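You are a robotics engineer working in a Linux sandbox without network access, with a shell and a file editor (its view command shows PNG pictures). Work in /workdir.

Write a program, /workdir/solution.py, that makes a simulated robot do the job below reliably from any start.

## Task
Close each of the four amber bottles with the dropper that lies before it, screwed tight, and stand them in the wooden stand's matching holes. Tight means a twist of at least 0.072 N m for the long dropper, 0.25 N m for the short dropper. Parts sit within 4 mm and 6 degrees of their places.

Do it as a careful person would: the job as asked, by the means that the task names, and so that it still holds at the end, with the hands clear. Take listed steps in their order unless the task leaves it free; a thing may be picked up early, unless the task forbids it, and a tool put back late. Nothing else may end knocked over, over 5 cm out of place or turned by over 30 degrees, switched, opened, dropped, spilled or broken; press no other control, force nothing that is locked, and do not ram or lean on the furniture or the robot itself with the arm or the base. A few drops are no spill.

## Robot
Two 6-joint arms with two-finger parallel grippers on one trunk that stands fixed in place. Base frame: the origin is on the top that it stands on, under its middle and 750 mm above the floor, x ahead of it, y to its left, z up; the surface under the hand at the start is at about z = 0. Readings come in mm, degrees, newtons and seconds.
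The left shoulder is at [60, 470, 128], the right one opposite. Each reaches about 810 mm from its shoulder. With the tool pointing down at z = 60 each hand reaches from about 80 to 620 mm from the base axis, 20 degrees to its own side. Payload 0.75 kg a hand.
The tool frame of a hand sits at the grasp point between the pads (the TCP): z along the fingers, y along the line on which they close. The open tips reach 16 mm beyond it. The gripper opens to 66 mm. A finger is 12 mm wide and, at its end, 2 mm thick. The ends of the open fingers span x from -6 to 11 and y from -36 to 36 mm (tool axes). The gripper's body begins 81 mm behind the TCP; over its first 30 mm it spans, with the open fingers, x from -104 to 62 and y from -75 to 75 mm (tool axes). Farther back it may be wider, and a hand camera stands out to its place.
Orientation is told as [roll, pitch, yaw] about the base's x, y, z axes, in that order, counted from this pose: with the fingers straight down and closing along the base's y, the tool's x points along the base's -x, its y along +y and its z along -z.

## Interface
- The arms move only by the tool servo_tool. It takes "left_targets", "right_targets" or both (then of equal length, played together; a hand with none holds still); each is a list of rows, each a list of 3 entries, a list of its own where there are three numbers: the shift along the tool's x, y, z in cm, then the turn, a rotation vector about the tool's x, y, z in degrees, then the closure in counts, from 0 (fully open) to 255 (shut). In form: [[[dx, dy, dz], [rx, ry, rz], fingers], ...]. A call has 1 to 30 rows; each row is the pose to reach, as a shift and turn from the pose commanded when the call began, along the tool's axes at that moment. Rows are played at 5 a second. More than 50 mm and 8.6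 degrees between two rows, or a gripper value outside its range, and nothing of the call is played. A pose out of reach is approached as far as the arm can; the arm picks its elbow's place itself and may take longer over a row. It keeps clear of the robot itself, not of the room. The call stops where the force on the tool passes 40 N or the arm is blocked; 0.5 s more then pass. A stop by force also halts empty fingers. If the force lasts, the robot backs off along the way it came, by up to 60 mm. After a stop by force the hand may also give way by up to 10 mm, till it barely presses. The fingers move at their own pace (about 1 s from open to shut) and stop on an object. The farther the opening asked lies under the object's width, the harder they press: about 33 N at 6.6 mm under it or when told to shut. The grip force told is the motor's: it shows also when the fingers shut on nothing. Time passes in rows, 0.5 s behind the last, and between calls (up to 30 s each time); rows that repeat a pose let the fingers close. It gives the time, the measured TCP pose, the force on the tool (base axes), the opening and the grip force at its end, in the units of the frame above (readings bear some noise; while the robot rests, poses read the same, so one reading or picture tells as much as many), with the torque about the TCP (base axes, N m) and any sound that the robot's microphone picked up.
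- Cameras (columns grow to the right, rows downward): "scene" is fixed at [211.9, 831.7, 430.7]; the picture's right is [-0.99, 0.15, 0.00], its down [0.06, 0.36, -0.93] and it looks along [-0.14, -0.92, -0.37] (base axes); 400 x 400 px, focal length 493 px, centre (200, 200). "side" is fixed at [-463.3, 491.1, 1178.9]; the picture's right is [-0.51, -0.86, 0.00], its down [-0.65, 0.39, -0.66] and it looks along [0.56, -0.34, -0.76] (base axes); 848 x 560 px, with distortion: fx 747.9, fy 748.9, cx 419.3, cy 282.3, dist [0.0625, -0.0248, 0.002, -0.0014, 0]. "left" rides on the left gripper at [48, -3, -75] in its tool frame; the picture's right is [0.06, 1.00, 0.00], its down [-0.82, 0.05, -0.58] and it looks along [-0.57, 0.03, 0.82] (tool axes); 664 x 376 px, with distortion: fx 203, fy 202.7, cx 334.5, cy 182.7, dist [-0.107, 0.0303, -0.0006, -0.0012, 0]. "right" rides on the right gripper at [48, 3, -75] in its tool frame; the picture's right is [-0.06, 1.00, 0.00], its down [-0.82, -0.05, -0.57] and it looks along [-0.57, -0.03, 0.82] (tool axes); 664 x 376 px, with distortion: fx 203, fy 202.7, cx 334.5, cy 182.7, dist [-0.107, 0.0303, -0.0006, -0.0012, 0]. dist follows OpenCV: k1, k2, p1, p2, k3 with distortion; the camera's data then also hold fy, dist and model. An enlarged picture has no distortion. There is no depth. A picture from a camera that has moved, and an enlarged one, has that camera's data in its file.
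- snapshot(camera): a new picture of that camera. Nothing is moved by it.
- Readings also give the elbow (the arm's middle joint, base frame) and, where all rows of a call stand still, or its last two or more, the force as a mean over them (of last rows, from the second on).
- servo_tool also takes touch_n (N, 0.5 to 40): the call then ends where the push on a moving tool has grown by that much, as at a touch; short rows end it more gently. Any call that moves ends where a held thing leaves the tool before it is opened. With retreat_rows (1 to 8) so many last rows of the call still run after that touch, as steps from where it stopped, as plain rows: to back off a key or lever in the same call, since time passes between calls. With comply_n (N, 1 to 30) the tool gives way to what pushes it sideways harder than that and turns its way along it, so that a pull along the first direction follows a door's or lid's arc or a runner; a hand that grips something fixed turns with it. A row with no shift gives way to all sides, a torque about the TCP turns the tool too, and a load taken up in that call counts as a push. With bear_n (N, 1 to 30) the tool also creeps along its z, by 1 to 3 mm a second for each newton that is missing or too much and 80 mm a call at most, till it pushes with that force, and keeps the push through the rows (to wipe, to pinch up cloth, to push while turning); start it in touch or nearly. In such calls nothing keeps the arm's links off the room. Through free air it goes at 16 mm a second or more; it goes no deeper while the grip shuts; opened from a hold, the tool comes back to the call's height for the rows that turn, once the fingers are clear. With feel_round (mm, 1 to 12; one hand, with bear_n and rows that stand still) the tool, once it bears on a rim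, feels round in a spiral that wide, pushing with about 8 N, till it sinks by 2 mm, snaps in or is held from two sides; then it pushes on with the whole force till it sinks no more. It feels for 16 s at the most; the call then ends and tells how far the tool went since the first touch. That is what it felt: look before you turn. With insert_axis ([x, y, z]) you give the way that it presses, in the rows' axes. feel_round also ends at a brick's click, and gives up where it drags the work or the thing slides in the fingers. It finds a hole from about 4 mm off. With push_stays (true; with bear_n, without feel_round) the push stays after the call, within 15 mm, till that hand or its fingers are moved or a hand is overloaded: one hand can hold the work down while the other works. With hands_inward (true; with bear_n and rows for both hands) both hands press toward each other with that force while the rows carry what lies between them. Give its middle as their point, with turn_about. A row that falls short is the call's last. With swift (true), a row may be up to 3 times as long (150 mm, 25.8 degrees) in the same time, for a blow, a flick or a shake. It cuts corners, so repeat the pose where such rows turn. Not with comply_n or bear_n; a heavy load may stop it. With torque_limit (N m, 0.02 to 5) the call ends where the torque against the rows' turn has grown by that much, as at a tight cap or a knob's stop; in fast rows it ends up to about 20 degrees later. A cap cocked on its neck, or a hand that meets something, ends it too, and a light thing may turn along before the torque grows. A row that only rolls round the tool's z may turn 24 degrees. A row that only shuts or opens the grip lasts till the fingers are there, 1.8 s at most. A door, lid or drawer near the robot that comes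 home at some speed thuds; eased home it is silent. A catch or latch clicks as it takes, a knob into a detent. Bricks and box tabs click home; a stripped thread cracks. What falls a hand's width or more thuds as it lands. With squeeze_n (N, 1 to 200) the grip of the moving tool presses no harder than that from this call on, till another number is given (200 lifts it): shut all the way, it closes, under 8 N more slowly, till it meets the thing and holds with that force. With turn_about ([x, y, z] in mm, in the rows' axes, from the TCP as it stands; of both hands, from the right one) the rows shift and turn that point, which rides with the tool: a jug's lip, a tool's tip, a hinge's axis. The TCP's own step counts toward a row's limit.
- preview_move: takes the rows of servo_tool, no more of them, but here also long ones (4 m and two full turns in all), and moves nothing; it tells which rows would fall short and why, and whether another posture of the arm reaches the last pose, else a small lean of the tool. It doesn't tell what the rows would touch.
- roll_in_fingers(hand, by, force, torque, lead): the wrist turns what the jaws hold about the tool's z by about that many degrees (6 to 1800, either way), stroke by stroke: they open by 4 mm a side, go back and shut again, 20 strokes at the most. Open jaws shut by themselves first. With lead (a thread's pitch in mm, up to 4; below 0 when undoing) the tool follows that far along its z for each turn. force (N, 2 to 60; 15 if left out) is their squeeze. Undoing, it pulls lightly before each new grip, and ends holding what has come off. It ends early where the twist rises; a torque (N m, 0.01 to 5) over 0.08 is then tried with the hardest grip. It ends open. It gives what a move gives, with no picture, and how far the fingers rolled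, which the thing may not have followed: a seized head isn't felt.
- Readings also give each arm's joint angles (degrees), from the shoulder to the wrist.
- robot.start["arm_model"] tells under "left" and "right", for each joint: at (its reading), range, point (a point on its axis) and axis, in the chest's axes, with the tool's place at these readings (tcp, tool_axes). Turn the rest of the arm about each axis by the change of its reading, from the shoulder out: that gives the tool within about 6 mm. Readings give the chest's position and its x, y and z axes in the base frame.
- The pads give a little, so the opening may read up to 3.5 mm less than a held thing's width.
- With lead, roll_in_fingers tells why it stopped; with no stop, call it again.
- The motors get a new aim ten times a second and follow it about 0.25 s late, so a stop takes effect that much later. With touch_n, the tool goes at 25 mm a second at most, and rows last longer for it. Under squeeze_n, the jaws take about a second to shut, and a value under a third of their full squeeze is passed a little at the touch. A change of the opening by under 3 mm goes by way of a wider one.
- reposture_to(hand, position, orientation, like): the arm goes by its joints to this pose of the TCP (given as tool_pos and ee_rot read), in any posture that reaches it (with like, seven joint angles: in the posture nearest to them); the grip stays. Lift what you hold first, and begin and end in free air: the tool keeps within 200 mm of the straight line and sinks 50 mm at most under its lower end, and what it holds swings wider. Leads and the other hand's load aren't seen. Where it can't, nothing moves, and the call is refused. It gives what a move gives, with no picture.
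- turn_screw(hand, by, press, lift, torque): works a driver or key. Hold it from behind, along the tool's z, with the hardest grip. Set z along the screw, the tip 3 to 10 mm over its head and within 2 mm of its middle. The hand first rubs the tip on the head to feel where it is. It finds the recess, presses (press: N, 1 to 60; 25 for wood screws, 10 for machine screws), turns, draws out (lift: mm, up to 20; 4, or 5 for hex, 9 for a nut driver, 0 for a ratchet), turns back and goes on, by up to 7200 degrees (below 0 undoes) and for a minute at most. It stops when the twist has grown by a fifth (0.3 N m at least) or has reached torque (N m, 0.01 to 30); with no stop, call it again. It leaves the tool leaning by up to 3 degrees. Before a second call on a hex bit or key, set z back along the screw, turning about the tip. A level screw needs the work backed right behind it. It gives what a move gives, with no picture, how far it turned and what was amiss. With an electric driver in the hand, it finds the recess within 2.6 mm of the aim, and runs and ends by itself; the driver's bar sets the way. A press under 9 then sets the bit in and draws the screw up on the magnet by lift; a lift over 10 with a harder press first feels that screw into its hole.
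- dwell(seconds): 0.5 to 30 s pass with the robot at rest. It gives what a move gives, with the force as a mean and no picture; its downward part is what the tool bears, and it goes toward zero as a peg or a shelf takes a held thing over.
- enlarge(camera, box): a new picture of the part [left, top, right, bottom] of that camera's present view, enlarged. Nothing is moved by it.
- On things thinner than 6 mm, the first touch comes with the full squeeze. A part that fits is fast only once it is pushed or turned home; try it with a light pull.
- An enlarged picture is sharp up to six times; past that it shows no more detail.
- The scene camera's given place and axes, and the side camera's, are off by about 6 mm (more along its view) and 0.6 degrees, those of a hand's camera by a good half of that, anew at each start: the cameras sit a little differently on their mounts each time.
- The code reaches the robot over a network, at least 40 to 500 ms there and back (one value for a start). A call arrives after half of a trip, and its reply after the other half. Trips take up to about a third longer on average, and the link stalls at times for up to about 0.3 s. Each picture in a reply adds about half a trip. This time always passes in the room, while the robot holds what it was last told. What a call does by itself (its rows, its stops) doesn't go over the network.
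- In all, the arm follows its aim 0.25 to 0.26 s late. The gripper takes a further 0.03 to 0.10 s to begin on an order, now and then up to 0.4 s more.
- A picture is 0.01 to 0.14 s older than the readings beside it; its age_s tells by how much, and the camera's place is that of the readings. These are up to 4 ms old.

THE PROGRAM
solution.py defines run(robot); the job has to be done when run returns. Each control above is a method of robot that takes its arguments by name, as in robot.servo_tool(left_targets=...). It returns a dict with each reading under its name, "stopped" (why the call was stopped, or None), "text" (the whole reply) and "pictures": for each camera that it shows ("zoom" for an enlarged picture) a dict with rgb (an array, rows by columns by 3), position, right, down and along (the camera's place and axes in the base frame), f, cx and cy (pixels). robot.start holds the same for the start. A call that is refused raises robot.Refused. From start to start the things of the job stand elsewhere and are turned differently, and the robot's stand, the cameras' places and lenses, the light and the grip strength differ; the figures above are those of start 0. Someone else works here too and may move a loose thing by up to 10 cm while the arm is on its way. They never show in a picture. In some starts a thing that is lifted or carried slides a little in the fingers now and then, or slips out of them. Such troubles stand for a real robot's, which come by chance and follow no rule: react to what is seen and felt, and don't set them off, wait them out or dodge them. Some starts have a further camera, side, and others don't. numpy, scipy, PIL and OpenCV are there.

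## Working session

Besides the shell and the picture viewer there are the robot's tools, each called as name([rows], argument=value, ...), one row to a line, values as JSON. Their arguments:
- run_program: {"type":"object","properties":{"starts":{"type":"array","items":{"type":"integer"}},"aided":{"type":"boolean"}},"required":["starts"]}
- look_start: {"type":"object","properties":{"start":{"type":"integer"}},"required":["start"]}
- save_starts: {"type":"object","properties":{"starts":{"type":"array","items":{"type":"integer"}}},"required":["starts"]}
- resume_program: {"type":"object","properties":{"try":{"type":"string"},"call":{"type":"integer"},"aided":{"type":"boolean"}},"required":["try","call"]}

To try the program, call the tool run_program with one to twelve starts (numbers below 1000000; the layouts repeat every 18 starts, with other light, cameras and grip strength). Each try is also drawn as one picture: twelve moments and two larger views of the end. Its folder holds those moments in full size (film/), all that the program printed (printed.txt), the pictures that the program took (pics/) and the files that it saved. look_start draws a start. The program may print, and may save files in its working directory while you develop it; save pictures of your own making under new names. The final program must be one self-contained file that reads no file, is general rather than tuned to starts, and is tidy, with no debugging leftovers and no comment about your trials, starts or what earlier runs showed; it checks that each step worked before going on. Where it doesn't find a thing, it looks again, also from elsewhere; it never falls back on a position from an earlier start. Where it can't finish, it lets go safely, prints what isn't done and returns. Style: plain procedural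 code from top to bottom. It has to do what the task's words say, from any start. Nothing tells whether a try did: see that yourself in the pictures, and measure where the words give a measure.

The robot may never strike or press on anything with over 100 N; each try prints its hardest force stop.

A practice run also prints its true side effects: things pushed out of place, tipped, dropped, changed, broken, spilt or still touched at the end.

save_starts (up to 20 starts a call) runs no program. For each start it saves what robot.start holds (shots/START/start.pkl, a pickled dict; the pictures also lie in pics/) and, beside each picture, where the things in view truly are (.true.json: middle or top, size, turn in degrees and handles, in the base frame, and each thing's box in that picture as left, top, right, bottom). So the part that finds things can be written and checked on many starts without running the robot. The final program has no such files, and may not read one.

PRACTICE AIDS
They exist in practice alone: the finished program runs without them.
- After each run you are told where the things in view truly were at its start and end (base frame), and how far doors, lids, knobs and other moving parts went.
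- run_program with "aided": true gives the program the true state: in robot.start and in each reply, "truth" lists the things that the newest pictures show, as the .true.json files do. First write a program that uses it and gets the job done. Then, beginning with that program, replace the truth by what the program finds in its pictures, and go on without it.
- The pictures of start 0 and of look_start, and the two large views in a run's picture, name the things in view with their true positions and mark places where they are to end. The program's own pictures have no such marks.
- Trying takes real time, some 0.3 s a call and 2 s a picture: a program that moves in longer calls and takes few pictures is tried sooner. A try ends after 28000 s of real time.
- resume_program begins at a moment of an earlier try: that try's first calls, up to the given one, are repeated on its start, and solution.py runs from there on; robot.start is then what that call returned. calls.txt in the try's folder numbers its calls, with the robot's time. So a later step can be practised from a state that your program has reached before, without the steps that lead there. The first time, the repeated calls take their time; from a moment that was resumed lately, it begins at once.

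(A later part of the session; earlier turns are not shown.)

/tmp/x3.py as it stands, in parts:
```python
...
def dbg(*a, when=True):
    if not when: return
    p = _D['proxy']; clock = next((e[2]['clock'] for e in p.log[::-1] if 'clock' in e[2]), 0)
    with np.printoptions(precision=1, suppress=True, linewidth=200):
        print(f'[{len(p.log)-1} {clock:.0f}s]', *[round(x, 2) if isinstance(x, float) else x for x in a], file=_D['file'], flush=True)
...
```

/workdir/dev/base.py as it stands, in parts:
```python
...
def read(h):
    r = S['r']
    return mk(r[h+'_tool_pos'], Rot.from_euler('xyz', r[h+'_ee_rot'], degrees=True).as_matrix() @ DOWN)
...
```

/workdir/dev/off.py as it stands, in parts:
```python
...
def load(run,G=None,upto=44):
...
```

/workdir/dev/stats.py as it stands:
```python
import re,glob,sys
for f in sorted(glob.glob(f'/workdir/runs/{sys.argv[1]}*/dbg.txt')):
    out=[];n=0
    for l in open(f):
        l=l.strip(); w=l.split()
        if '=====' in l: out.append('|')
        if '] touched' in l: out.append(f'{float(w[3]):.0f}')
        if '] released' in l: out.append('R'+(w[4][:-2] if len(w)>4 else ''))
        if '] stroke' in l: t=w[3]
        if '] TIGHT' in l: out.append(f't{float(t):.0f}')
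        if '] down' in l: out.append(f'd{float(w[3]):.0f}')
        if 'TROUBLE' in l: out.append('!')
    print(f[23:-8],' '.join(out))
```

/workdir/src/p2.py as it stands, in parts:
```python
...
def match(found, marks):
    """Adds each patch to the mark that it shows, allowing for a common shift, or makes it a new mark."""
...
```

```bash
cd /workdir; python3 dev/stats.py 019 | cut -c1-200; for s in 211 214 215; do echo == $s; grep -B9 -A8 TROUBLE runs/019_start$s/dbg.txt | cut -c1-190; done
```

```text
211 | -12 R-9 t457 d0 | -5 -5 -14 R-9 t445 d1 | ! -12 R-9 t443 d-1 | -10 -1 -10 R-9 t442 d-1
212 | -5 -14 R-9 t468 d-2 | -3 -12 R-9 t446 d15 d-1 | -12 R-9 t441 d-1 | -4 -3 -4 -4 -4 -4 -4 -4 -4 -4 -4 -4 ! -4 -4 -4 -4 -4 -4 -4 -4 -4 -4 -4 -13 R-9 t443 d2
213 | -12 R-9 t450 d1 | -13 R-9 t445 d1 | -10 -2 -2 -11 R-9 t450 d1 | -1 -10 R-9 t435 d-0
214 | -12 R-9 t446 d-1 | -9 0 -9 R-9 t447 d1 | -12 R-10 t443 d1 | ! -13 R-9 t438 d0
215 | -13 R-9 t467 ! d-3 | -14 R-9 t445 d3 | -5 -4 -5 -14 R-9 t436 d0 | -12 R-9 t440 d2
216 | -11 -3 -13 R-9 t453 d1 | -11 R-9 t443 d-0 | -12 R-9 t440 d0 | -10 -1 -10 R-9 t446 d2
217 | -12 R-9 t446 d0 | -11 R-9 t433 d3 | -10 -1 -11 R-9 t435 d1 | -11 -2 -11 R-9 t436 d-2
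230 | -3 -12 R-9 t469 d2 | -11 -11 -2 -2 -2 -2 -2 -2 -2 -2 -2 -2 ! -11 R-9 t441 d-2 | -3 -10 R-9 t438 d-0 | -2 -1 -10 R-9 t443 d1
231 | -11 -11 -11 R-10 t463 d2 | -13 R-9 t444 d5 | -10 -1 -10 R-9 t452 d2 | -10 -1 -10 R-9 t436 d2
232 | -14 R-9 t470 d-1 | -12 R-9 t432 d2 | -11 -2 -11 R-9 t439 d-1 | -13 R-9 t448 d1
235 | -4 -4 -5 -5 -6 -6 -16 R-10 t462 d2 | -12 R-9 t431 d1 | -8 1 1 1 -8 R-9 t435 d2 | -14 R-10 t446 d2
237 | -12 R-9 t446 d2 | 1 1 0 1 0 1 -8 R-9 t434 d-0 | -14 R-9 t434 d2 | -0 -0 -0 -0 -0 -10 R-9 t438 d-1
== 211
[398 704s] over hole <foot [-2.  -0.2 24. ] tilt 2>
[403 711s]  touch [25.4 21.7 15.2  8.8  2.4  1. ]
[404 712s] down 1.02 <foot [0.  0.8 0. ] tilt 2>
[407 716s] sight slim 0.76 [0.4 0.7 0.6] <slim  err [-4.3  0.6  2.6] tilt 0.4/0>
[407 716s] stood [0.4 0.7 0.6] <foot [0.  0.8 0. ] tilt 0>
[408 718s] ===== 2 squat
[411 724s] pick right squat 0 0 18.0
[413 727s]   T squat dropper bottle [262.0, -121.0, 28.0] 111.0 0
[414 727s] sight squat 0.0 [ 0.   0.  -0.4] <squat err [38.6 30.4  0. ] tilt 0.0/0>
[414 727s] TROUBLE the squat bottle is not where it was
[425 744s] again right squat [ 260.4 -120.2   25. ] [-0.  0.  1.] 0.66 <squat err [-2.4 -1.2  0.5] tilt 0.2/0>
[427 748s] pick right squat 0 0 18.0
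[430 751s] sight squat 0.62 [0.1 0.7 0.2] <squat err [-2.3 -0.6  0.7] tilt 0.1/0>
[435 759s] at grasp [ 0.4  0.  -0.2] <squat err [-2.3 -0.6  0.7] tilt 0.1/0>
[436 761s] gripped right 15.5
[443 778s] side 0.74 [-0.8 -0.4  3.2] <squat err [-2.4 -1.8  3.1] tilt 0.5/0>
[445 780s] side 0.79 [-0.2 -0.5  3.8] <squat err [-1.9 -1.8  3.8] tilt 0.3/0>
[449 787s] gripped left 24.4
== 214
[544 932s]  touch [25.6 19.1 13.4  7.7  0.9]
[545 934s] down 0.93 <foot [ 0. -1.  1.] tilt 1>
[548 937s] sight squat 0.83 [-0.3 -1.1  0.6] <squat err [ 5.7  4.4 -1.6] tilt 0.4/0>
[548 937s] stood [-0.3 -1.1  0.6] <foot [ 0. -1.  0.] tilt 0>
[549 940s] ===== 3 squat
[553 950s] pick right squat 0 0 18.0
[555 953s]   T squat dropper bottle [268.0, -172.0, 28.0] -131.0 0
[556 953s]   T squat dropper bottle [262.0, -181.0, 28.0] -131.0 0
[556 953s] sight squat 0.0 [ 0.   0.  -0.3] <squat err [45.2 64.   0. ] tilt 0.0/0>
[556 953s] TROUBLE the squat bottle is not where it was
[557 955s]   T squat dropper bottle [257.0, -189.0, 28.0] -131.0 0
[569 973s] again right squat [ 262.1 -185.2   25. ] [-0.  0.  1.] 0.71 <squat err [4.6 1.7 0.2] tilt 0.2/0>
[571 977s] pick right squat 0 0 18.0
[574 979s] sight squat 0.66 [ 0.1  0.8 -0. ] <squat err [4.8 2.4 0.2] tilt 0.1/0>
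[577 985s] at grasp [-0.8  0.2  0.2] <squat err [4.8 2.4 0.2] tilt 0.1/0>
[578 986s] gripped right 15.9
[585 1002s] side 0.79 [-2.4 -0.2  2.8] <squat err [1.6 1.2 2.3] tilt 0.3/0>
[587 1004s] side 0.8 [-2.4 -0.4  3.6] <squat err [1.8 1.2 3.3] tilt 0.3/0>
== 215
[184 314s] slide left large -0.5 20.3 <large err [-3.  -0.6 -1.9] tilt 0.4/1>
[188 320s]   T large dropper bottle [193.0, -41.0, 56.0] -66.0 0
[189 321s]  touch [129.  121.7 118.  115.  115. ]
[190 322s] set down [ 0.7 -3.7  3.2] <large err [-2.8 -1.4 -2.3] tilt 1.3/0>
[196 338s] pick right large 0 0 18.0
[199 341s] sight large 0.85 [-0.3  4.4  0.5] <large err [-2.5  2.   0. ] tilt 0.3/0>
[203 347s] at grasp [-0.7  0.3  0.4] <large err [-2.5  2.   0. ] tilt 0.3/0>
[204 348s] gripped right 19.9
[205 350s] STOP stopped in row 7 (right hand): the held thing left the tool; the commanded pose is now the measured one
[205 350s] TROUBLE the right hand lost the large bottle
[216 367s] again right large [189.9 -45.7  55. ] [-0.  0.  1.] 0.46 <large err [-2.2  0.9 -0.3] tilt 0.2/0>
[218 370s] pick right large 0 0 18.0
[221 372s] sight large 0.88 [0.  0.4 0.5] <large err [-2.1  1.5  0.3] tilt 0.4/0>
[226 379s] at grasp [-0.5 -0.1 -0.4] <large err [-2.1  1.5  0.3] tilt 0.4/0>
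[227 380s] gripped right 20.3
[229 382s] slide right large 3.0 20.3 <large err [-1.7  3.   1.7] tilt 1.0/1>
[231 386s] slide right large 4.0 20.3 <large err [-1.7  4.4  2.1] tilt 1.2/1>
[233 387s] stand [-0.3  1.2  1.2] 141
```

```bash
cd /workdir && for s in 212 230; do echo == $s; grep -B42 -A22 TROUBLE runs/019_start$s/dbg.txt | grep -v "travel\|  T " | cut -c1-170; done
```

```text
== 212
[652 1195s]  stem left 0.71 0.58 [-0.9 -0.8] [-0.  -0.2  1.7]
[653 1195s]  stem right 0.43 1.0 [0.7 0.7] [-0.   0.2 -5. ]
[653 1195s] line up [-0.9  0.4 -0. ] [-0.8  0.5 -0. ] [ 4.4  5.5 -4.3] 52.57 <gap 55.9 xy [-3.  1.] tilt 1/2 yaw 299>
[657 1201s]  stem left 0.74 0.81 [0.8 0.8] [-0.  -0.3  2. ]
[658 1201s]  stem right 0.34 1.0 [0.5 0.5] [-0.   0.1 -5.7]
[658 1201s] line up [0.9 0.9 0. ] [0.8 0.8 0. ] [ 4.   5.2 -4.3] 27.31 <gap 30.9 xy [0. 2.] tilt 1/2 yaw 299>
[662 1208s] over lip [0. 0.] 2.91 <gap 6.9 xy [-2.  0.] tilt 1/2 yaw 299>
[665 1213s]  touch [ 2.9 -1.3 -4.1 -3.9]
[666 1215s] touched -3.91 <gap -0.1 xy [-1.  2.] tilt 1/3 yaw 299>
[669 1219s] over lip [2.8 0. ] 3.5 <gap 7.9 xy [1. 1.] tilt 1/3 yaw 299>
[671 1223s]  touch [ 3.5 -3.  -3.5]
[672 1224s] touched -3.48 <gap -0.1 xy [2. 1.] tilt 1/3 yaw 299>
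[677 1232s] over lip [0. 0.] 1.37 <gap 4.9 xy [2. 1.] tilt 1/3 yaw 299>
[679 1235s]  touch [ 1.4 -2.2 -3.7]
[680 1236s] touched -3.75 <gap -0.1 xy [1. 0.] tilt 1/3 yaw 299>
[685 1244s] over lip [-1.8  0. ] 4.18 <gap 7.9 xy [-2.  2.] tilt 1/2 yaw 299>
[688 1248s]  touch [ 4.2 -0.3 -4.  -4. ]
[689 1250s] touched -3.97 <gap -0.1 xy [-1.  1.] tilt 1/3 yaw 299>
[694 1258s] over lip [0.  1.8] 2.98 <gap 6.9 xy [0. 2.] tilt 1/3 yaw 299>
[697 1262s]  touch [ 3.  -1.3 -3.9 -4.2]
[698 1264s] touched -4.24 <gap -0.1 xy [-1.  2.] tilt 1/3 yaw 300>
[702 1270s] over lip [-0.  -1.8] 3.06 <gap 6.9 xy [2. 0.] tilt 1/3 yaw 299>
[704 1273s]  touch [ 3.1 -1.8 -3.9]
[705 1275s] touched -3.88 <gap -0.1 xy [2. 0.] tilt 1/3 yaw 299>
[708 1279s] over lip [1.5 0. ] 4.2 <gap 7.9 xy [1. 1.] tilt 1/3 yaw 299>
[710 1282s]  touch [ 4.2 -2.5 -3.9]
[711 1284s] touched -3.91 <gap -0.1 xy [1. 1.] tilt 1/3 yaw 299>
[716 1291s] over lip [-3.2  0. ] 3.71 <gap 7.9 xy [-1.  1.] tilt 1/3 yaw 299>
[719 1296s]  touch [ 3.7  0.7 -3.8 -3.9]
[720 1298s] touched -3.91 <gap -0.1 xy [-2.  0.] tilt 1/3 yaw 299>
[725 1305s] over lip [1.6 2.8] 3.96 <gap 6.9 xy [0. 2.] tilt 1/3 yaw 300>
[728 1310s]  touch [ 4.  -0.6 -4.  -3.9]
[729 1312s] touched -3.88 <gap -0.1 xy [-1.  2.] tilt 1/3 yaw 300>
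[734 1319s] over lip [ 1.6 -2.8] 3.34 <gap 7.9 xy [3. 0.] tilt 1/2 yaw 299>
[736 1323s]  touch [ 3.3 -1.3 -3.6]
[737 1324s] touched -3.63 <gap -0.1 xy [ 2. -2.] tilt 1/3 yaw 299>
[742 1332s] over lip [-1.6  2.8] 2.72 <gap 6.9 xy [0. 2.] tilt 0/2 yaw 300>
[744 1335s]  touch [ 2.7 -1.9 -4. ]
[745 1336s] touched -4.0 <gap -0.1 xy [0. 2.] tilt 1/2 yaw 300>
[750 1344s] over lip [-1.6 -2.8] 4.09 <gap 7.9 xy [ 2. -1.] tilt 1/2 yaw 299>
[752 1347s]  touch [ 4.1 -1.8 -3.6]
[753 1348s] touched -3.64 <gap 0.9 xy [2. 0.] tilt 1/2 yaw 299>
[754 1350s] TROUBLE the collar does not go over the neck
[759 1360s] slide left squat 1.0 23.0 <squat err [ 3.4 -3.7  7.6] tilt 1.7/0>
[759 1360s] held left 0.79 [-1.1  0.2 -0.1] [-0.   0.9  0. ] <squat err [ 3.4 -3.7  7.6] tilt 1.7/0> <squat err [ 3.6 -3.1  7.4] tilt 0.8/0>
[761 1363s] slide right cap 0.5 20.5 <short err [ 3.1  0.6 -2. ] tilt 0.1/1>
[765 1370s]  stem left 0.71 0.62 [-0.5 -0.6] [-0.   0.   1.8]
[766 1370s]  stem right 0.46 1.0 [-0.1 -0.2] [-0.  -0.5 -4.6]
[766 1370s] line up [-0.5 -0.3 -0. ] [-0.6 -0.4 -0. ] [ 4.1  5.8 -4.3] 50.75 <gap 53.9 xy [-1.  1.] tilt 1/1 yaw 299>
[769 1375s]  stem left 0.73 0.81 [-0.2 -0.2] [-0.   0.1  2.3]
[770 1375s]  stem right 0.42 1.0 [-0.7 -0.8] [-0.  -0.2 -5. ]
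[770 1375s] line up [-0.2 -0.9 -0. ] [-0.2 -0.9 -0. ] [ 3.7  5.8 -4.3] 27.32 <gap 30.9 xy [0. 1.] tilt 1/1 yaw 299>
[773 1381s] over lip [0. 0.] 3.84 <gap 7.9 xy [-1.  2.] tilt 1/1 yaw 299>
[776 1386s]  touch [ 3.8  0.3 -3.9 -3.9]
[777 1387s] touched -3.9 <gap -0.1 xy [0. 2.] tilt 1/2 yaw 299>
[781 1393s] over lip [2.8 0. ] 2.84 <gap 6.9 xy [2. 2.] tilt 0/2 yaw 299>
[783 1396s]  touch [ 2.8 -2.  -3.6]
[784 1398s] touched -3.56 <gap -0.1 xy [2. 1.] tilt 1/2 yaw 299>
[789 1405s] over lip [0. 0.] 3.61 <gap 7.9 xy [2. 2.] tilt 1/2 yaw 299>
[792 1410s]  touch [ 3.6 -1.5 -4.  -3.8]
[793 1412s] touched -3.84 <gap -0.1 xy [1. 1.] tilt 0/2 yaw 299>
[796 1417s] over lip [-1.8  0. ] 4.13 <gap 7.9 xy [0. 1.] tilt 1/2 yaw 299>
[798 1420s]  touch [ 4.1 -2.3 -4.1]
[799 1421s] touched -4.13 <gap -0.1 xy [-2.  2.] tilt 1/2 yaw 299>
[804 1429s] over lip [0.  1.8] 2.7 <gap 6.9 xy [0. 2.] tilt 0/2 yaw 300>
== 230
[279 560s]  stem right 0.62 0.9 [-2.1 -1.4] [ 0.  -0.8 -1.2]
[280 560s]  stem left 0.54 1.0 [0.8 0.9] [-0.   2.8 -6.7]
[280 560s] line up [ 2.1  0.  -0. ] [ 1.4  0.4 -0. ] [-3.1 -0.7 -2. ] 50.36 <gap 52.4 xy [1. 3.] tilt 1/2 yaw 161>
[283 565s]  stem right 0.74 1.0 [-0.1 -0.1] [-0.  -0.8  2. ]
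[284 565s]  stem left 0.55 1.0 [-0.3 -0.3] [-0.   0.1 -4. ]
[284 565s] line up [ 0.1 -0.3  0. ] [ 0.1 -0.3  0. ] [-3.  -0.8 -2. ] 26.0 <gap 28.4 xy [-2.  1.] tilt 3/2 yaw 161>
[287 571s] over lip [0. 0.] 3.71 <gap 5.4 xy [-1.  1.] tilt 3/2 yaw 161>
[292 580s]  touch [  3.7   1.5  -2.1  -7.8 -11.  -10.8]
[293 581s] touched -10.82 <gap -9.6 xy [-1.  1.] tilt 2/2 yaw 161>
[298 589s] over lip [2.8 0. ] 4.6 <gap 5.4 xy [0. 0.] tilt 2/2 yaw 161>
[302 596s]  touch [  4.6   0.2  -7.  -10.8 -11. ]
[303 598s] touched -10.99 <gap -10.6 xy [0. 1.] tilt 2/2 yaw 161>
[306 603s] over lip [0. 0.] 4.52 <gap 6.4 xy [-3. -1.] tilt 2/2 yaw 161>
[308 606s]  touch [ 4.5 -1.6 -2.1]
[309 608s] touched -2.12 <gap -0.6 xy [-2. -1.] tilt 2/2 yaw 161>
[314 615s] over lip [-1.8  0. ] 3.07 <gap 4.4 xy [-3.  0.] tilt 2/2 yaw 162>
[316 619s]  touch [ 3.1 -1.9 -1.9]
[317 621s] touched -1.94 <gap -0.6 xy [-2. -1.] tilt 2/2 yaw 162>
[320 626s] over lip [0.  1.8] 4.29 <gap 5.4 xy [-4.  2.] tilt 2/2 yaw 162>
[322 629s]  touch [ 4.3 -2.1 -2. ]
[323 631s] touched -1.95 <gap -0.6 xy [-3.  2.] tilt 3/2 yaw 162>
[328 639s] over lip [-0.  -1.8] 3.07 <gap 4.4 xy [-2. -1.] tilt 2/2 yaw 162>
[330 642s]  touch [ 3.1 -0.1 -1.8]
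[331 644s] touched -1.83 <gap -0.6 xy [-2. -2.] tilt 2/2 yaw 162>
[336 652s] over lip [1.5 0. ] 3.34 <gap 4.4 xy [-2.  0.] tilt 3/2 yaw 162>
[338 655s]  touch [ 3.3 -1.  -2. ]
[339 657s] touched -1.99 <gap -0.6 xy [-3.  0.] tilt 2/2 yaw 161>
[343 663s] over lip [-3.2  0. ] 3.65 <gap 5.4 xy [-3.  0.] tilt 3/2 yaw 162>
[345 666s]  touch [ 3.7 -0.2 -1.7]
[346 668s] touched -1.71 <gap -0.6 xy [-3. -1.] tilt 2/2 yaw 162>
[351 676s] over lip [1.6 2.8] 3.54 <gap 4.4 xy [-2.  3.] tilt 3/2 yaw 162>
[353 680s]  touch [ 3.5 -2.2 -2.3]
[354 681s] touched -2.28 <gap -0.6 xy [-2.  3.] tilt 3/2 yaw 161>
[359 689s] over lip [ 1.6 -2.8] 3.34 <gap 5.4 xy [-1. -1.] tilt 3/2 yaw 161>
[361 692s]  touch [ 3.3 -1.9 -2. ]
[362 694s] touched -1.98 <gap -0.6 xy [-1. -2.] tilt 2/2 yaw 161>
[367 702s] over lip [-1.6  2.8] 4.09 <gap 5.4 xy [-3.  1.] tilt 3/2 yaw 162>
[369 705s]  touch [ 4.1 -1.5 -2.1]
[370 706s] touched -2.12 <gap -0.6 xy [-3.  2.] tilt 2/2 yaw 160>
[375 714s] over lip [-1.6 -2.8] 3.7 <gap 5.4 xy [-2. -2.] tilt 3/2 yaw 162>
[377 718s]  touch [ 3.7 -1.4 -2. ]
[378 719s] touched -2.04 <gap -0.6 xy [-2. -1.] tilt 3/2 yaw 162>
[379 721s] TROUBLE the collar does not go over the neck
[384 732s] slide right slim -2.5 20.4 <slim  err [-0.5  2.2 -1.7] tilt 1.6/2>
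[384 732s] held right 0.87 [-0.4 -0.1  2.6] [ 0.1  0.7 -0. ] <slim  err [-0.5  2.2 -1.7] tilt 1.6/2> <slim  err [-0.4  2.1  0.9] tilt 0.9/2>
[386 735s] slide left cap 2.0 20.3 <short err [-0.3 -0.1 -2.6] tilt 0.3/1>
[389 741s]  stem right 0.58 0.84 [0.8 1. ] [ 0.  -0.9 -0.5]
[390 741s]  stem left 0.53 1.0 [-2.1 -2.1] [-0.  0. -4.]
[390 741s] line up [-0.8 -1.9  0. ] [-1.1 -1.8  0. ] [-3.2 -0.7 -2. ] 49.74 <gap 51.4 xy [-2.  0.] tilt 1/1 yaw 162>
[394 747s]  stem right 0.74 1.0 [0.7 0.7] [-0.  -0.8  2.3]
[395 747s]  stem left 0.55 1.0 [-0.3 -0.3] [-0.   0.3 -3.8]
[395 747s] line up [-0.7 -0.   0. ] [-0.7 -0.   0. ] [-2.6 -1.3 -2. ] 26.86 <gap 29.4 xy [-1.  0.] tilt 2/1 yaw 162>
[397 752s] over lip [0. 0.] 3.49 <gap 5.4 xy [-2.  0.] tilt 2/1 yaw 162>
[401 759s]  touch [  3.5  -1.9  -6.7 -11.  -11.1]
[402 761s] touched -11.05 <gap -9.6 xy [-1.  1.] tilt 1/2 yaw 161>
[404 764s] released <gap -9.6 xy [0. 0.] tilt 1/1 yaw 161>
[411 778s] cap 0.82 [-1.   1.4  0.1] 1.12 <gap -9.6 xy [0. 0.] tilt 1/1 yaw 161>
[415 791s] stroke 239.62 0.02 20.4 <gap -11.6 xy [-1.  0.] tilt 1/1 yaw 40>
[419 798s] cap 0.83 [-0.7 -0.2 -0.7] 1.42 <gap -11.6 xy [0. 0.] tilt 1/1 yaw 40>
[425 814s] STOP stopped in row 25 (left hand): the torque grew by the amount asked; the commanded pose is now the measured one
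[425 814s] stroke 441.4 -0.13 20.6 <gap -13.6 xy [0. 0.] tilt 1/1 yaw 231>
[429 820s] cap 0.82 [ 0.2 -0.2 -1.2] 1.46 <gap -13.6 xy [0. 0.] tilt 1/1 yaw 231>
[434 829s]  tighten -119.9 0.24 20.3 32.9 <gap -13.6 xy [ 0. -1.] tilt 1/1 yaw 232>
[435 830s]  tighten -118.18 0.22 20.3 33.6 <gap -12.6 xy [0. 0.] tilt 1/1 yaw 233>
[436 832s]  tighten -116.33 0.29 20.3 32.6 <gap -13.6 xy [0. 0.] tilt 1/1 yaw 235>
```

```bash
cd /workdir && cat > dev/pecks.py <<'E'
import re,glob,pickle,sys,numpy as np
from scipy.spatial.transform import Rotation as R
np.set_printoptions(precision=1,suppress=True,linewidth=200)
rows=[]
for f in sorted(glob.glob('runs/01[2457-9]_*/dbg.txt')+glob.glob('runs/02*/dbg.txt')):
    txt=open(f).read().split('\n'); log=None; k=0; worker=None
    for i,l in enumerate(txt):
        if ' stem ' in l and ('left' in l or 'right' in l): worker='left' if 'left' in l else 'right'
        if 'line up' in l: k=0; seq=len(rows)
        if '=====' in l: kind=l.split()[-1]
        m=re.match(r'\[(\d+) \S+ over lip \[(.*?)\] (\S+)',l)
        if m: aside=np.array(m[2].split(),float); n0=int(m[1])
        m=re.match(r'\[(\d+) \S+ touched (\S+) <gap (\S+) xy \[(.*?)\] tilt (\d+)/(\d+)',l)
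        if m:
            log=log or pickle.load(open(f[:-7]+'log.pkl','rb'))
            def rel(n):
                r=log[n][2]; h='left' if worker=='right' else 'right'
                A=R.from_euler('xyz',r[h+'_ee_rot'],degrees=True).as_matrix()@np.diag([-1,1,-1])
                up=A[:,0]*np.sign(A[2,0])
                return np.array(r[worker+'_tool_pos'])-r[h+'_tool_pos']-39*up
            rows.append(dict(run=f[5:-8],seq=seq,kind=kind,worker=worker,k=k,aside=aside,gap=float(m[2]),true=float(m[3]),xy=np.array(m[4].split(),float),tilt=(int(m[5]),int(m[6])),over=rel(n0),at=rel(int(m[1])-1))); k+=1
pickle.dump(rows,open('dev/pecks.pkl','wb'))
ins=np.array([r['true']<-5 for r in rows]); g=np.array([r['gap'] for r in rows]); k=np.array([r['k'] for r in rows])
print('n',len(rows)); print('lip',np.sort(g[~ins])[:14],np.sort(g[~ins])[-5:]); print('in',np.sort(g[ins])[-40:])
print('first lip',np.sort(g[~ins&(k==0)]))
for j in range(12): print(j,rows[list(k).index(j)]['aside'],(k==j).sum(),ins[k==j].sum())
for w in('left','right'):
  for kind in('large','slim','squat'):
    s=np.array([r['worker']==w and r['k']==0 and r['kind']==kind for r in rows])
    if s.any(): print(w,kind,s.sum(),ins[s].sum(),'xy in',np.mean([r['xy'] for r,a in zip(rows,s&ins) if a],0),'xy out',np.mean([r['xy'] for r,a in zip(rows,s&~ins) if a] or [[0,0]],0))
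E
python3 dev/pecks.py; python3 - <<'E'
import pickle,numpy as np
np.set_printoptions(precision=1,suppress=True,linewidth=200)
rows=pickle.load(open('/workdir/dev/pecks.pkl','rb'))
for r in rows:
    if r['run']=='019_start212' and r['kind']=='squat' or r['run']=='019_start230' and r['kind']=='slim':
        o=rows[r['seq']]['over']; print(r['run'][-3:],r['k'],r['aside'],'over',(r['over']-o)[:2],'at',(r['at']-o)[:2],'true',r['xy'],r['true'])
E
```

```text
n 529
lip [-6.7 -6.2 -6.1 -6.  -5.8 -5.3 -5.3 -5.3 -5.2 -5.2 -5.1 -5.1 -5.  -5. ] [2.2 2.2 2.4 2.5 2.6]
in [-9.7 -9.7 -9.6 -9.6 -9.6 -9.6 -9.6 -9.5 -9.5 -9.5 -9.5 -9.4 -9.4 -9.3 -9.3 -9.3 -9.2 -9.2 -9.  -8.9 -8.8 -8.8 -8.8 -8.7 -8.7 -8.7 -8.5 -8.4 -8.3 -8.2 -8.1 -8.  -8.  -8.  -7.9 -7.8 -7.4 -7.3 -7.
 -6.4]
first lip [-6.7 -5.3 -5.2 -5.  -4.9 -4.5 -4.2 -4.2 -3.9 -3.9 -3.9 -3.8 -3.5 -3.5 -3.5 -3.5 -3.4 -2.9 -2.7 -2.6 -2.6 -2.5 -2.5 -2.5 -2.5 -2.4 -2.4 -2.2 -1.9 -1.8 -1.6 -1.5 -1.3 -1.3 -0.6 -0.6 -0.6 -0.5 -0.2
  0.7  2.2  2.4]
0 [0. 0.] 239 197
1 [2.8 0. ] 94 15
2 [0. 0.] 83 49
3 [-1.8  0. ] 35 5
4 [0.  1.8] 30 10
5 [-0.  -1.8] 20 12
6 [1.5 0. ] 8 4
7 [-3.2  0. ] 4 0
8 [1.6 2.8] 4 0
9 [ 1.6 -2.8] 4 0
10 [-1.6  2.8] 4 0
11 [-1.6 -2.8] 4 1
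left large 60 48 xy in [-0.2  0.4] xy out [-1.7  1. ]
left slim 59 51 xy in [-0.2  0.4] xy out [-1.  -0.5]
left squat 49 43 xy in [-0.1  0.3] xy out [-0.5  0.5]
right squat 71 55 xy in [-0.2 -0.4] xy out [-0.9  0.9]
212 0 [0. 0.] over [0. 0.] at [1.9 0.8] true [0. 0.] -9.1
212 0 [0. 0.] over [0. 0.] at [1.3 1. ] true [-1.  2.] -0.1
212 1 [2.8 0. ] over [3.3 0.1] at [ 3.5 -0.7] true [2. 1.] -0.1
212 2 [0. 0.] over [2.7 0.8] at [3.1 0.9] true [1. 0.] -0.1
212 3 [-1.8  0. ] over [0.2 1. ] at [-0.3  1.3] true [-1.  1.] -0.1
212 4 [0.  1.8] over [1.9 1.6] at [0.4 1.9] true [-1.  2.] -0.1
212 5 [-0.  -1.8] over [3.8 0.1] at [3.3 0.9] true [2. 0.] -0.1
212 6 [1.5 0. ] over [2.9 0.8] at [3.1 1. ] true [1. 1.] -0.1
212 7 [-3.2  0. ] over [-0.   0.9] at [-0.7  0.8] true [-2.  0.] -0.1
212 8 [1.6 2.8] over [1.9 1.6] at [0.6 1.8] true [-1.  2.] -0.1
212 9 [ 1.6 -2.8] over [ 3.9 -0.6] at [ 3.8 -1.7] true [ 2. -2.] -0.1
212 10 [-1.6  2.8] over [1.8 1.8] at [0.9 2.3] true [0. 2.] -0.1
212 11 [-1.6 -2.8] over [ 4.  -1.2] at [ 3.9 -0.5] true [2. 0.] 0.9
212 0 [0. 0.] over [0. 0.] at [0.2 1. ] true [0. 2.] -0.1
212 1 [2.8 0. ] over [ 2.2 -0.3] at [ 1.8 -0.1] true [2. 1.] -0.1
212 2 [0. 0.] over [ 1.9 -0. ] at [0.6 0.6] true [1. 1.] -0.1
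212 3 [-1.8  0. ] over [-0.5 -0.6] at [-1.8  0.1] true [-2.  2.] -0.1
212 4 [0.  1.8] over [-0.1  0.9] at [-0.3  1.1] true [0. 2.] -0.1
212 5 [-0.  -1.8] over [ 1.8 -1.9] at [ 2.4 -1. ] true [3. 0.] -0.1
212 6 [1.5 0. ] over [1.7 0.2] at [2.  0.3] true [2. 1.] 0.9
212 7 [-3.2  0. ] over [-1.6  0.3] at [-1.7  0.5] true [-1.  1.] -0.1
212 8 [1.6 2.8] over [0.3 1.1] at [-0.8  1.2] true [-1.  2.] -1.1
212 9 [ 1.6 -2.8] over [ 3.1 -1.6] at [ 3.1 -1.3] true [ 3. -1.] -0.1
212 10 [-1.6  2.8] over [0.8 0.9] at [-0.6  1.1] true [-1.  2.] -0.1
212 11 [-1.6 -2.8] over [ 0.1 -1.4] at [-0.  -1.3] true [ 0. -1.] -9.1
230 0 [0. 0.] over [0. 0.] at [1.5 0.4] true [-1.  1.] -9.6
230 1 [2.8 0. ] over [ 1.5 -1.2] at [ 1.4 -0. ] true [0. 1.] -10.6
230 2 [0. 0.] over [-0.8 -1.6] at [-0.9 -1.6] true [-2. -1.] -0.6
230 3 [-1.8  0. ] over [-1.8 -1. ] at [-0.7 -1.7] true [-2. -1.] -0.6
230 4 [0.  1.8] over [-1.9  0.5] at [-1.3  1. ] true [-3.  2.] -0.6
230 5 [-0.  -1.8] over [-1.1 -2.2] at [-0.4 -2.1] true [-2. -2.] -0.6
230 6 [1.5 0. ] over [-0.7 -1.4] at [-1.  -1.2] true [-3.  0.] -0.6
230 7 [-3.2  0. ] over [-1.3 -1.2] at [-1.  -1.7] true [-3. -1.] -0.6
230 8 [1.6 2.8] over [0.2 1.6] at [0.6 2.4] true [-2.  3.] -0.6
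230 9 [ 1.6 -2.8] over [ 0.7 -2.9] at [ 0.4 -2.9] true [-1. -2.] -0.6
230 10 [-1.6  2.8] over [-1.9 -0.3] at [-1.   1.3] true [-3.  2.] -0.6
230 11 [-1.6 -2.8] over [-0.9 -2.4] at [-0.5 -2.4] true [-2. -1.] -0.6
230 0 [0. 0.] over [0. 0.] at [1.1 0.6] true [-1.  1.] -9.6
```

```bash
cd /workdir && ls dev/sol_* runs | tr '\n' ' ' | cut -c1-900; echo; for d in runs/010_* runs/011_*; do echo $d; done | head -20; f=$(ls runs/011_*/solution.py | head -1); awk '/^def seat/,/^def insert/' $f
```

```text
dev/sol_010.py dev/sol_011.py dev/sol_012.py dev/sol_014.py dev/sol_015.py dev/sol_016.py dev/sol_017.py dev/sol_018.py dev/sol_019.py  runs: 002_start1 003_start0 004_start0 004_start11 004_start9 005_start10 005_start14 006_start0 006_start10 006_start16 007_start1 007_start10 007_start14 007_start17 007_start3 007_start7 008_start0 008_start16 008_start4 009_start0 010_start0 010_start10 010_start16 010_start4 010_start7 011_start1 011_start13 011_start15 011_start2 011_start5 011_start8 012_start21 012_start24 012_start27 012_start29 012_start30 012_start32 012_start35 012_start36 012_start37 012_start40 012_start43 012_start49 013_start30 014_start101 014_start30 014_start36 014_start56 014_start59 014_start62 014_start64 014_start69 014_start70 014_start72 014_start84 014_start91 015_start109 015_start111 015_start112 015_start113 015_start114 015_start115 015_start117 015_start121

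runs/010_start0
runs/010_start10
runs/010_start16
runs/010_start4
runs/010_start7
runs/011_start1
runs/011_start13
runs/011_start15
runs/011_start2
runs/011_start5
runs/011_start8
def seat(worker, holder):
    """Lowers the collar over the neck. If it stays on the lip, slides it round in a spiral till it drops."""
    kind = holder.load.kind
    goal = over_neck(worker, presented(holder), kind, 4)
    glide(worker, goal, stride=8)
    settle(worker, goal, 0.8)
    dbg('over lip', collar_gap(worker, holder), true_gap())
    glide(worker, over_neck(worker, presented(holder), kind, -RESTING - 1), stride=4)
    for i in range(1, 26):
        dbg(' seat', i, collar_gap(worker, holder), (inv(presented(holder)) @ held(worker))[:2, 3], true_gap())
        if collar_gap(worker, holder) < -5.5:
            return
        aside = frame(0.8 * np.sqrt(i) * turn(200 * np.sqrt(i) * Z)[:, 0])
        glide(worker, over_neck(worker, aside @ presented(holder), kind, collar_gap(worker, holder) - 0.3))
    raise Trouble('the collar does not go over the neck')


def insert(worker, holder):
def seat(worker, holder):
    keep = world.mismatch
    if holder.load.kind != 'squat':
        for off in ([2.0, 0, 0], [-1, -2.2, 0]):
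            world.mismatch = keep + off; dbg('OFFSET', off)
            try: _seat0(worker, holder)
            except Trouble as t: dbg(t)
            glide(worker, raised(tool(worker), 16), stride=6)
    world.mismatch = keep; dbg('OFFSET none')
    _seat0(worker, holder)
_RESUME = None


# ======== DEV WRAPPER (not part of the final program) ========
import pickle as _pk, os as _os, json as _js, glob as _gl, time as _tm, traceback as _tb
class _Proxy:
    def __init__(s, robot, old=None, upto=0, folder=None):
        s._r = robot; s.Refused = getattr(robot, 'Refused', Exception); s.log = []; s.old = old; s.upto = upto
        s.start = old[0][2] if old else robot.start
        s.log.append(('start', {}, s.start))
    def __getattr__(s, name):
        def call(**kw):
            n = len(s.log)
            if s.old and n <= s.upto:
                if s.old[n][0] != name: raise SystemExit(f'replay mismatch at {n}: {s.old[n][0]} vs {name}')
                s.log.append(s.old[n]); r = dict(s.old[n][2])
                if 'pictures' in r: r['pictures'] = {k: dict(p, rgb=cv2.imdecode(p['rgb'], 1)) for k, p in r['pictures'].items()}
                return r
            if s._r is None: raise SystemExit('end of replay')
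            r = getattr(s._r, name)(**kw)
            c = {k: v for k, v in r.items() if k != 'pictures'}
            if r.get('pictures'): c['pictures'] = {k: dict(p, rgb=cv2.imencode('.png', p['rgb'])[1]) for k, p in r['pictures'].items()}
            s.log.append((name, kw, c))
            if name == 'servo_tool' and r['stopped']: dbg('STOP', r['stopped'][:150])
            for l in r['text'].split('\n'):
                if 'sound' in l or 'heard' in l: dbg('SOUND', l[:150])
            _watch(r)
            return r
        return call
_D = dict(file=None, t0=_tm.time())
def dbg(*a, when=True):
    if not when: return
    p = _D['proxy']; clock = next((e[2]['clock'] for e in p.log[::-1] if 'clock' in e[2]), 0)
    with np.printoptions(precision=1, suppress=True, linewidth=200):
        print(f'[{len(p.log)-1} {clock:.0f}s]', *[round(x, 2) if isinstance(x, float) else x for x in a], file=_D['file'], flush=True)
def truth(word):
    p = _D['proxy']
    for e in p.log[::-1]:
        if e[2].get('truth') is not None: return [t for t in e[2]['truth'] if word in t['name']]
    return []
_fit0 = fit_shape
def fit_shape(view, kind, guess, spread, pivot=None, span=0):
    pose, share = _fit0(view, kind, guess, spread, pivot, span)
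    pts = contour(kind, (inv(pose) @ view.pose)[:3, 3])[0]
    _D.setdefault('fits', []).append((view.n, kind, pixels(view, carry(pose, pts)), share))
    return pose, share
_look0 = look
def look(arm, box):
    v = _look0(arm, box); v.n = len(_D['proxy'].log) - 1; return v
def view_of(n):
    p = _D['proxy']; name, kw, r = p.old[n]; pic = dict(r['pictures']['zoom']); pic['rgb'] = cv2.imdecode(pic['rgb'], 1)
    keep = world.robot; world.robot = SimpleNamespace(enlarge=lambda **k: dict(pictures=dict(zoom=pic)))
    v = _look0(world.arms[kw['camera'] == 'right'], kw['box']); world.robot = keep; v.n = n; v.rgb = pic['rgb']; return v
def all_truth(word):
    p = _D['proxy']; return list({tuple(t['centre']): t for e in (p.old or p.log) for t in e[2].get('truth') or [] if word in t['name']}.values())
def check(thing, pose=None):
    pose = thing.pose if pose is None else pose; cap = thing.kind == 'cap'
    T = [t for t in truth('dropper') if ('bottle' in t['name']) != cap]
    if not T: return ''
    def mid(t): return carry(pose, ((39.6 - t['size'][2] / 2) if cap else t['size'][2] / 2) * Z)
    t = min(T, key=lambda t: norm(mid(t) - t['centre'])); e = mid(t) - t['centre']
    return f"<{t['name'][:5]} err {e.round(1)} tilt {angle_between(pose[:3, 2], Z):.1f}/{t['tilt']}" + (f" az {bearing(-pose[:3, 2]):.1f}/{(t['yaw'] + 270) % 360 - 180}>" if cap and t['tilt'] > 45 else '>')
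def _lifted():
    T = [t for t in truth('dropper') if t['centre'][2] > 100]
    return next((t for t in T if 'bottle' in t['name']), None), next((t for t in T if 'bottle' not in t['name']), None)
def true_gap():
    b, d = _lifted()
    if not b or not d: return '<none>'
    g = d['centre'][2] + d['size'][2] / 2 - 39.6 - b['centre'][2] - b['size'][2] / 2
    return f"<gap {g:.1f} xy {np.subtract(d['centre'], b['centre'])[:2]} tilt {d['tilt']}/{b['tilt']} yaw {(b['yaw'] - d['yaw']) % 360:.0f}>"
def true_foot(bottle, hole):
    S = truth('stand'); T = truth('dropper bottle')
    if not S or not T: return '<none>'
    f = np.array(S[0]['centre']) * [1, 1, 0] - turn(S[0]['yaw'] * Z)[:, 0] * HOLES[hole][1] + HOLE_FLOOR * Z
    t = min(T, key=lambda t: norm((t['centre'] - f)[:2]))
    return f"<foot {t['centre'] - f - t['size'][2] / 2 * Z} tilt {t['tilt']}>"
def _watch(r):
    old = _D.setdefault('at', {})
    for t in r.get('truth') or []:
        if 'dropper' in t['name'] or 'stand' in t['name']:
            key = (t['name'], t['size'][2]); near = old.setdefault(key, [])
            if t['centre'][2] < t['size'][2] / 2 + 2 and (t['centre'][2] < 16 or 'bottle' in t['name']) and all(norm(np.subtract(t['centre'], c)) > 8 for c in near):
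                near.append(t['centre']); dbg('  T', t['name'], t['centre'], t['yaw'], t.get('tilt'), when=len(_D['proxy'].log) > 46)
_run0 = run
def run(robot):
    old, upto = None, 0
    if _RESUME: old, upto = _pk.load(open(f'/workdir/runs/{_RESUME[0]}/log.pkl', 'rb')), _RESUME[1]
    _D['proxy'] = p = _Proxy(robot, old, upto); _D['file'] = open('dbg.txt', 'w') if robot else None
    try: _run0(p)
    except Exception: dbg(_tb.format_exc()); print(_tb.format_exc()[-600:])
    finally:
        if robot: _pk.dump(p.log, open('log.pkl', 'wb')); _pk.dump(_D.get('fits', []), open('fits.pkl', 'wb')); dbg('real', _tm.time() - _D['t0'])
```

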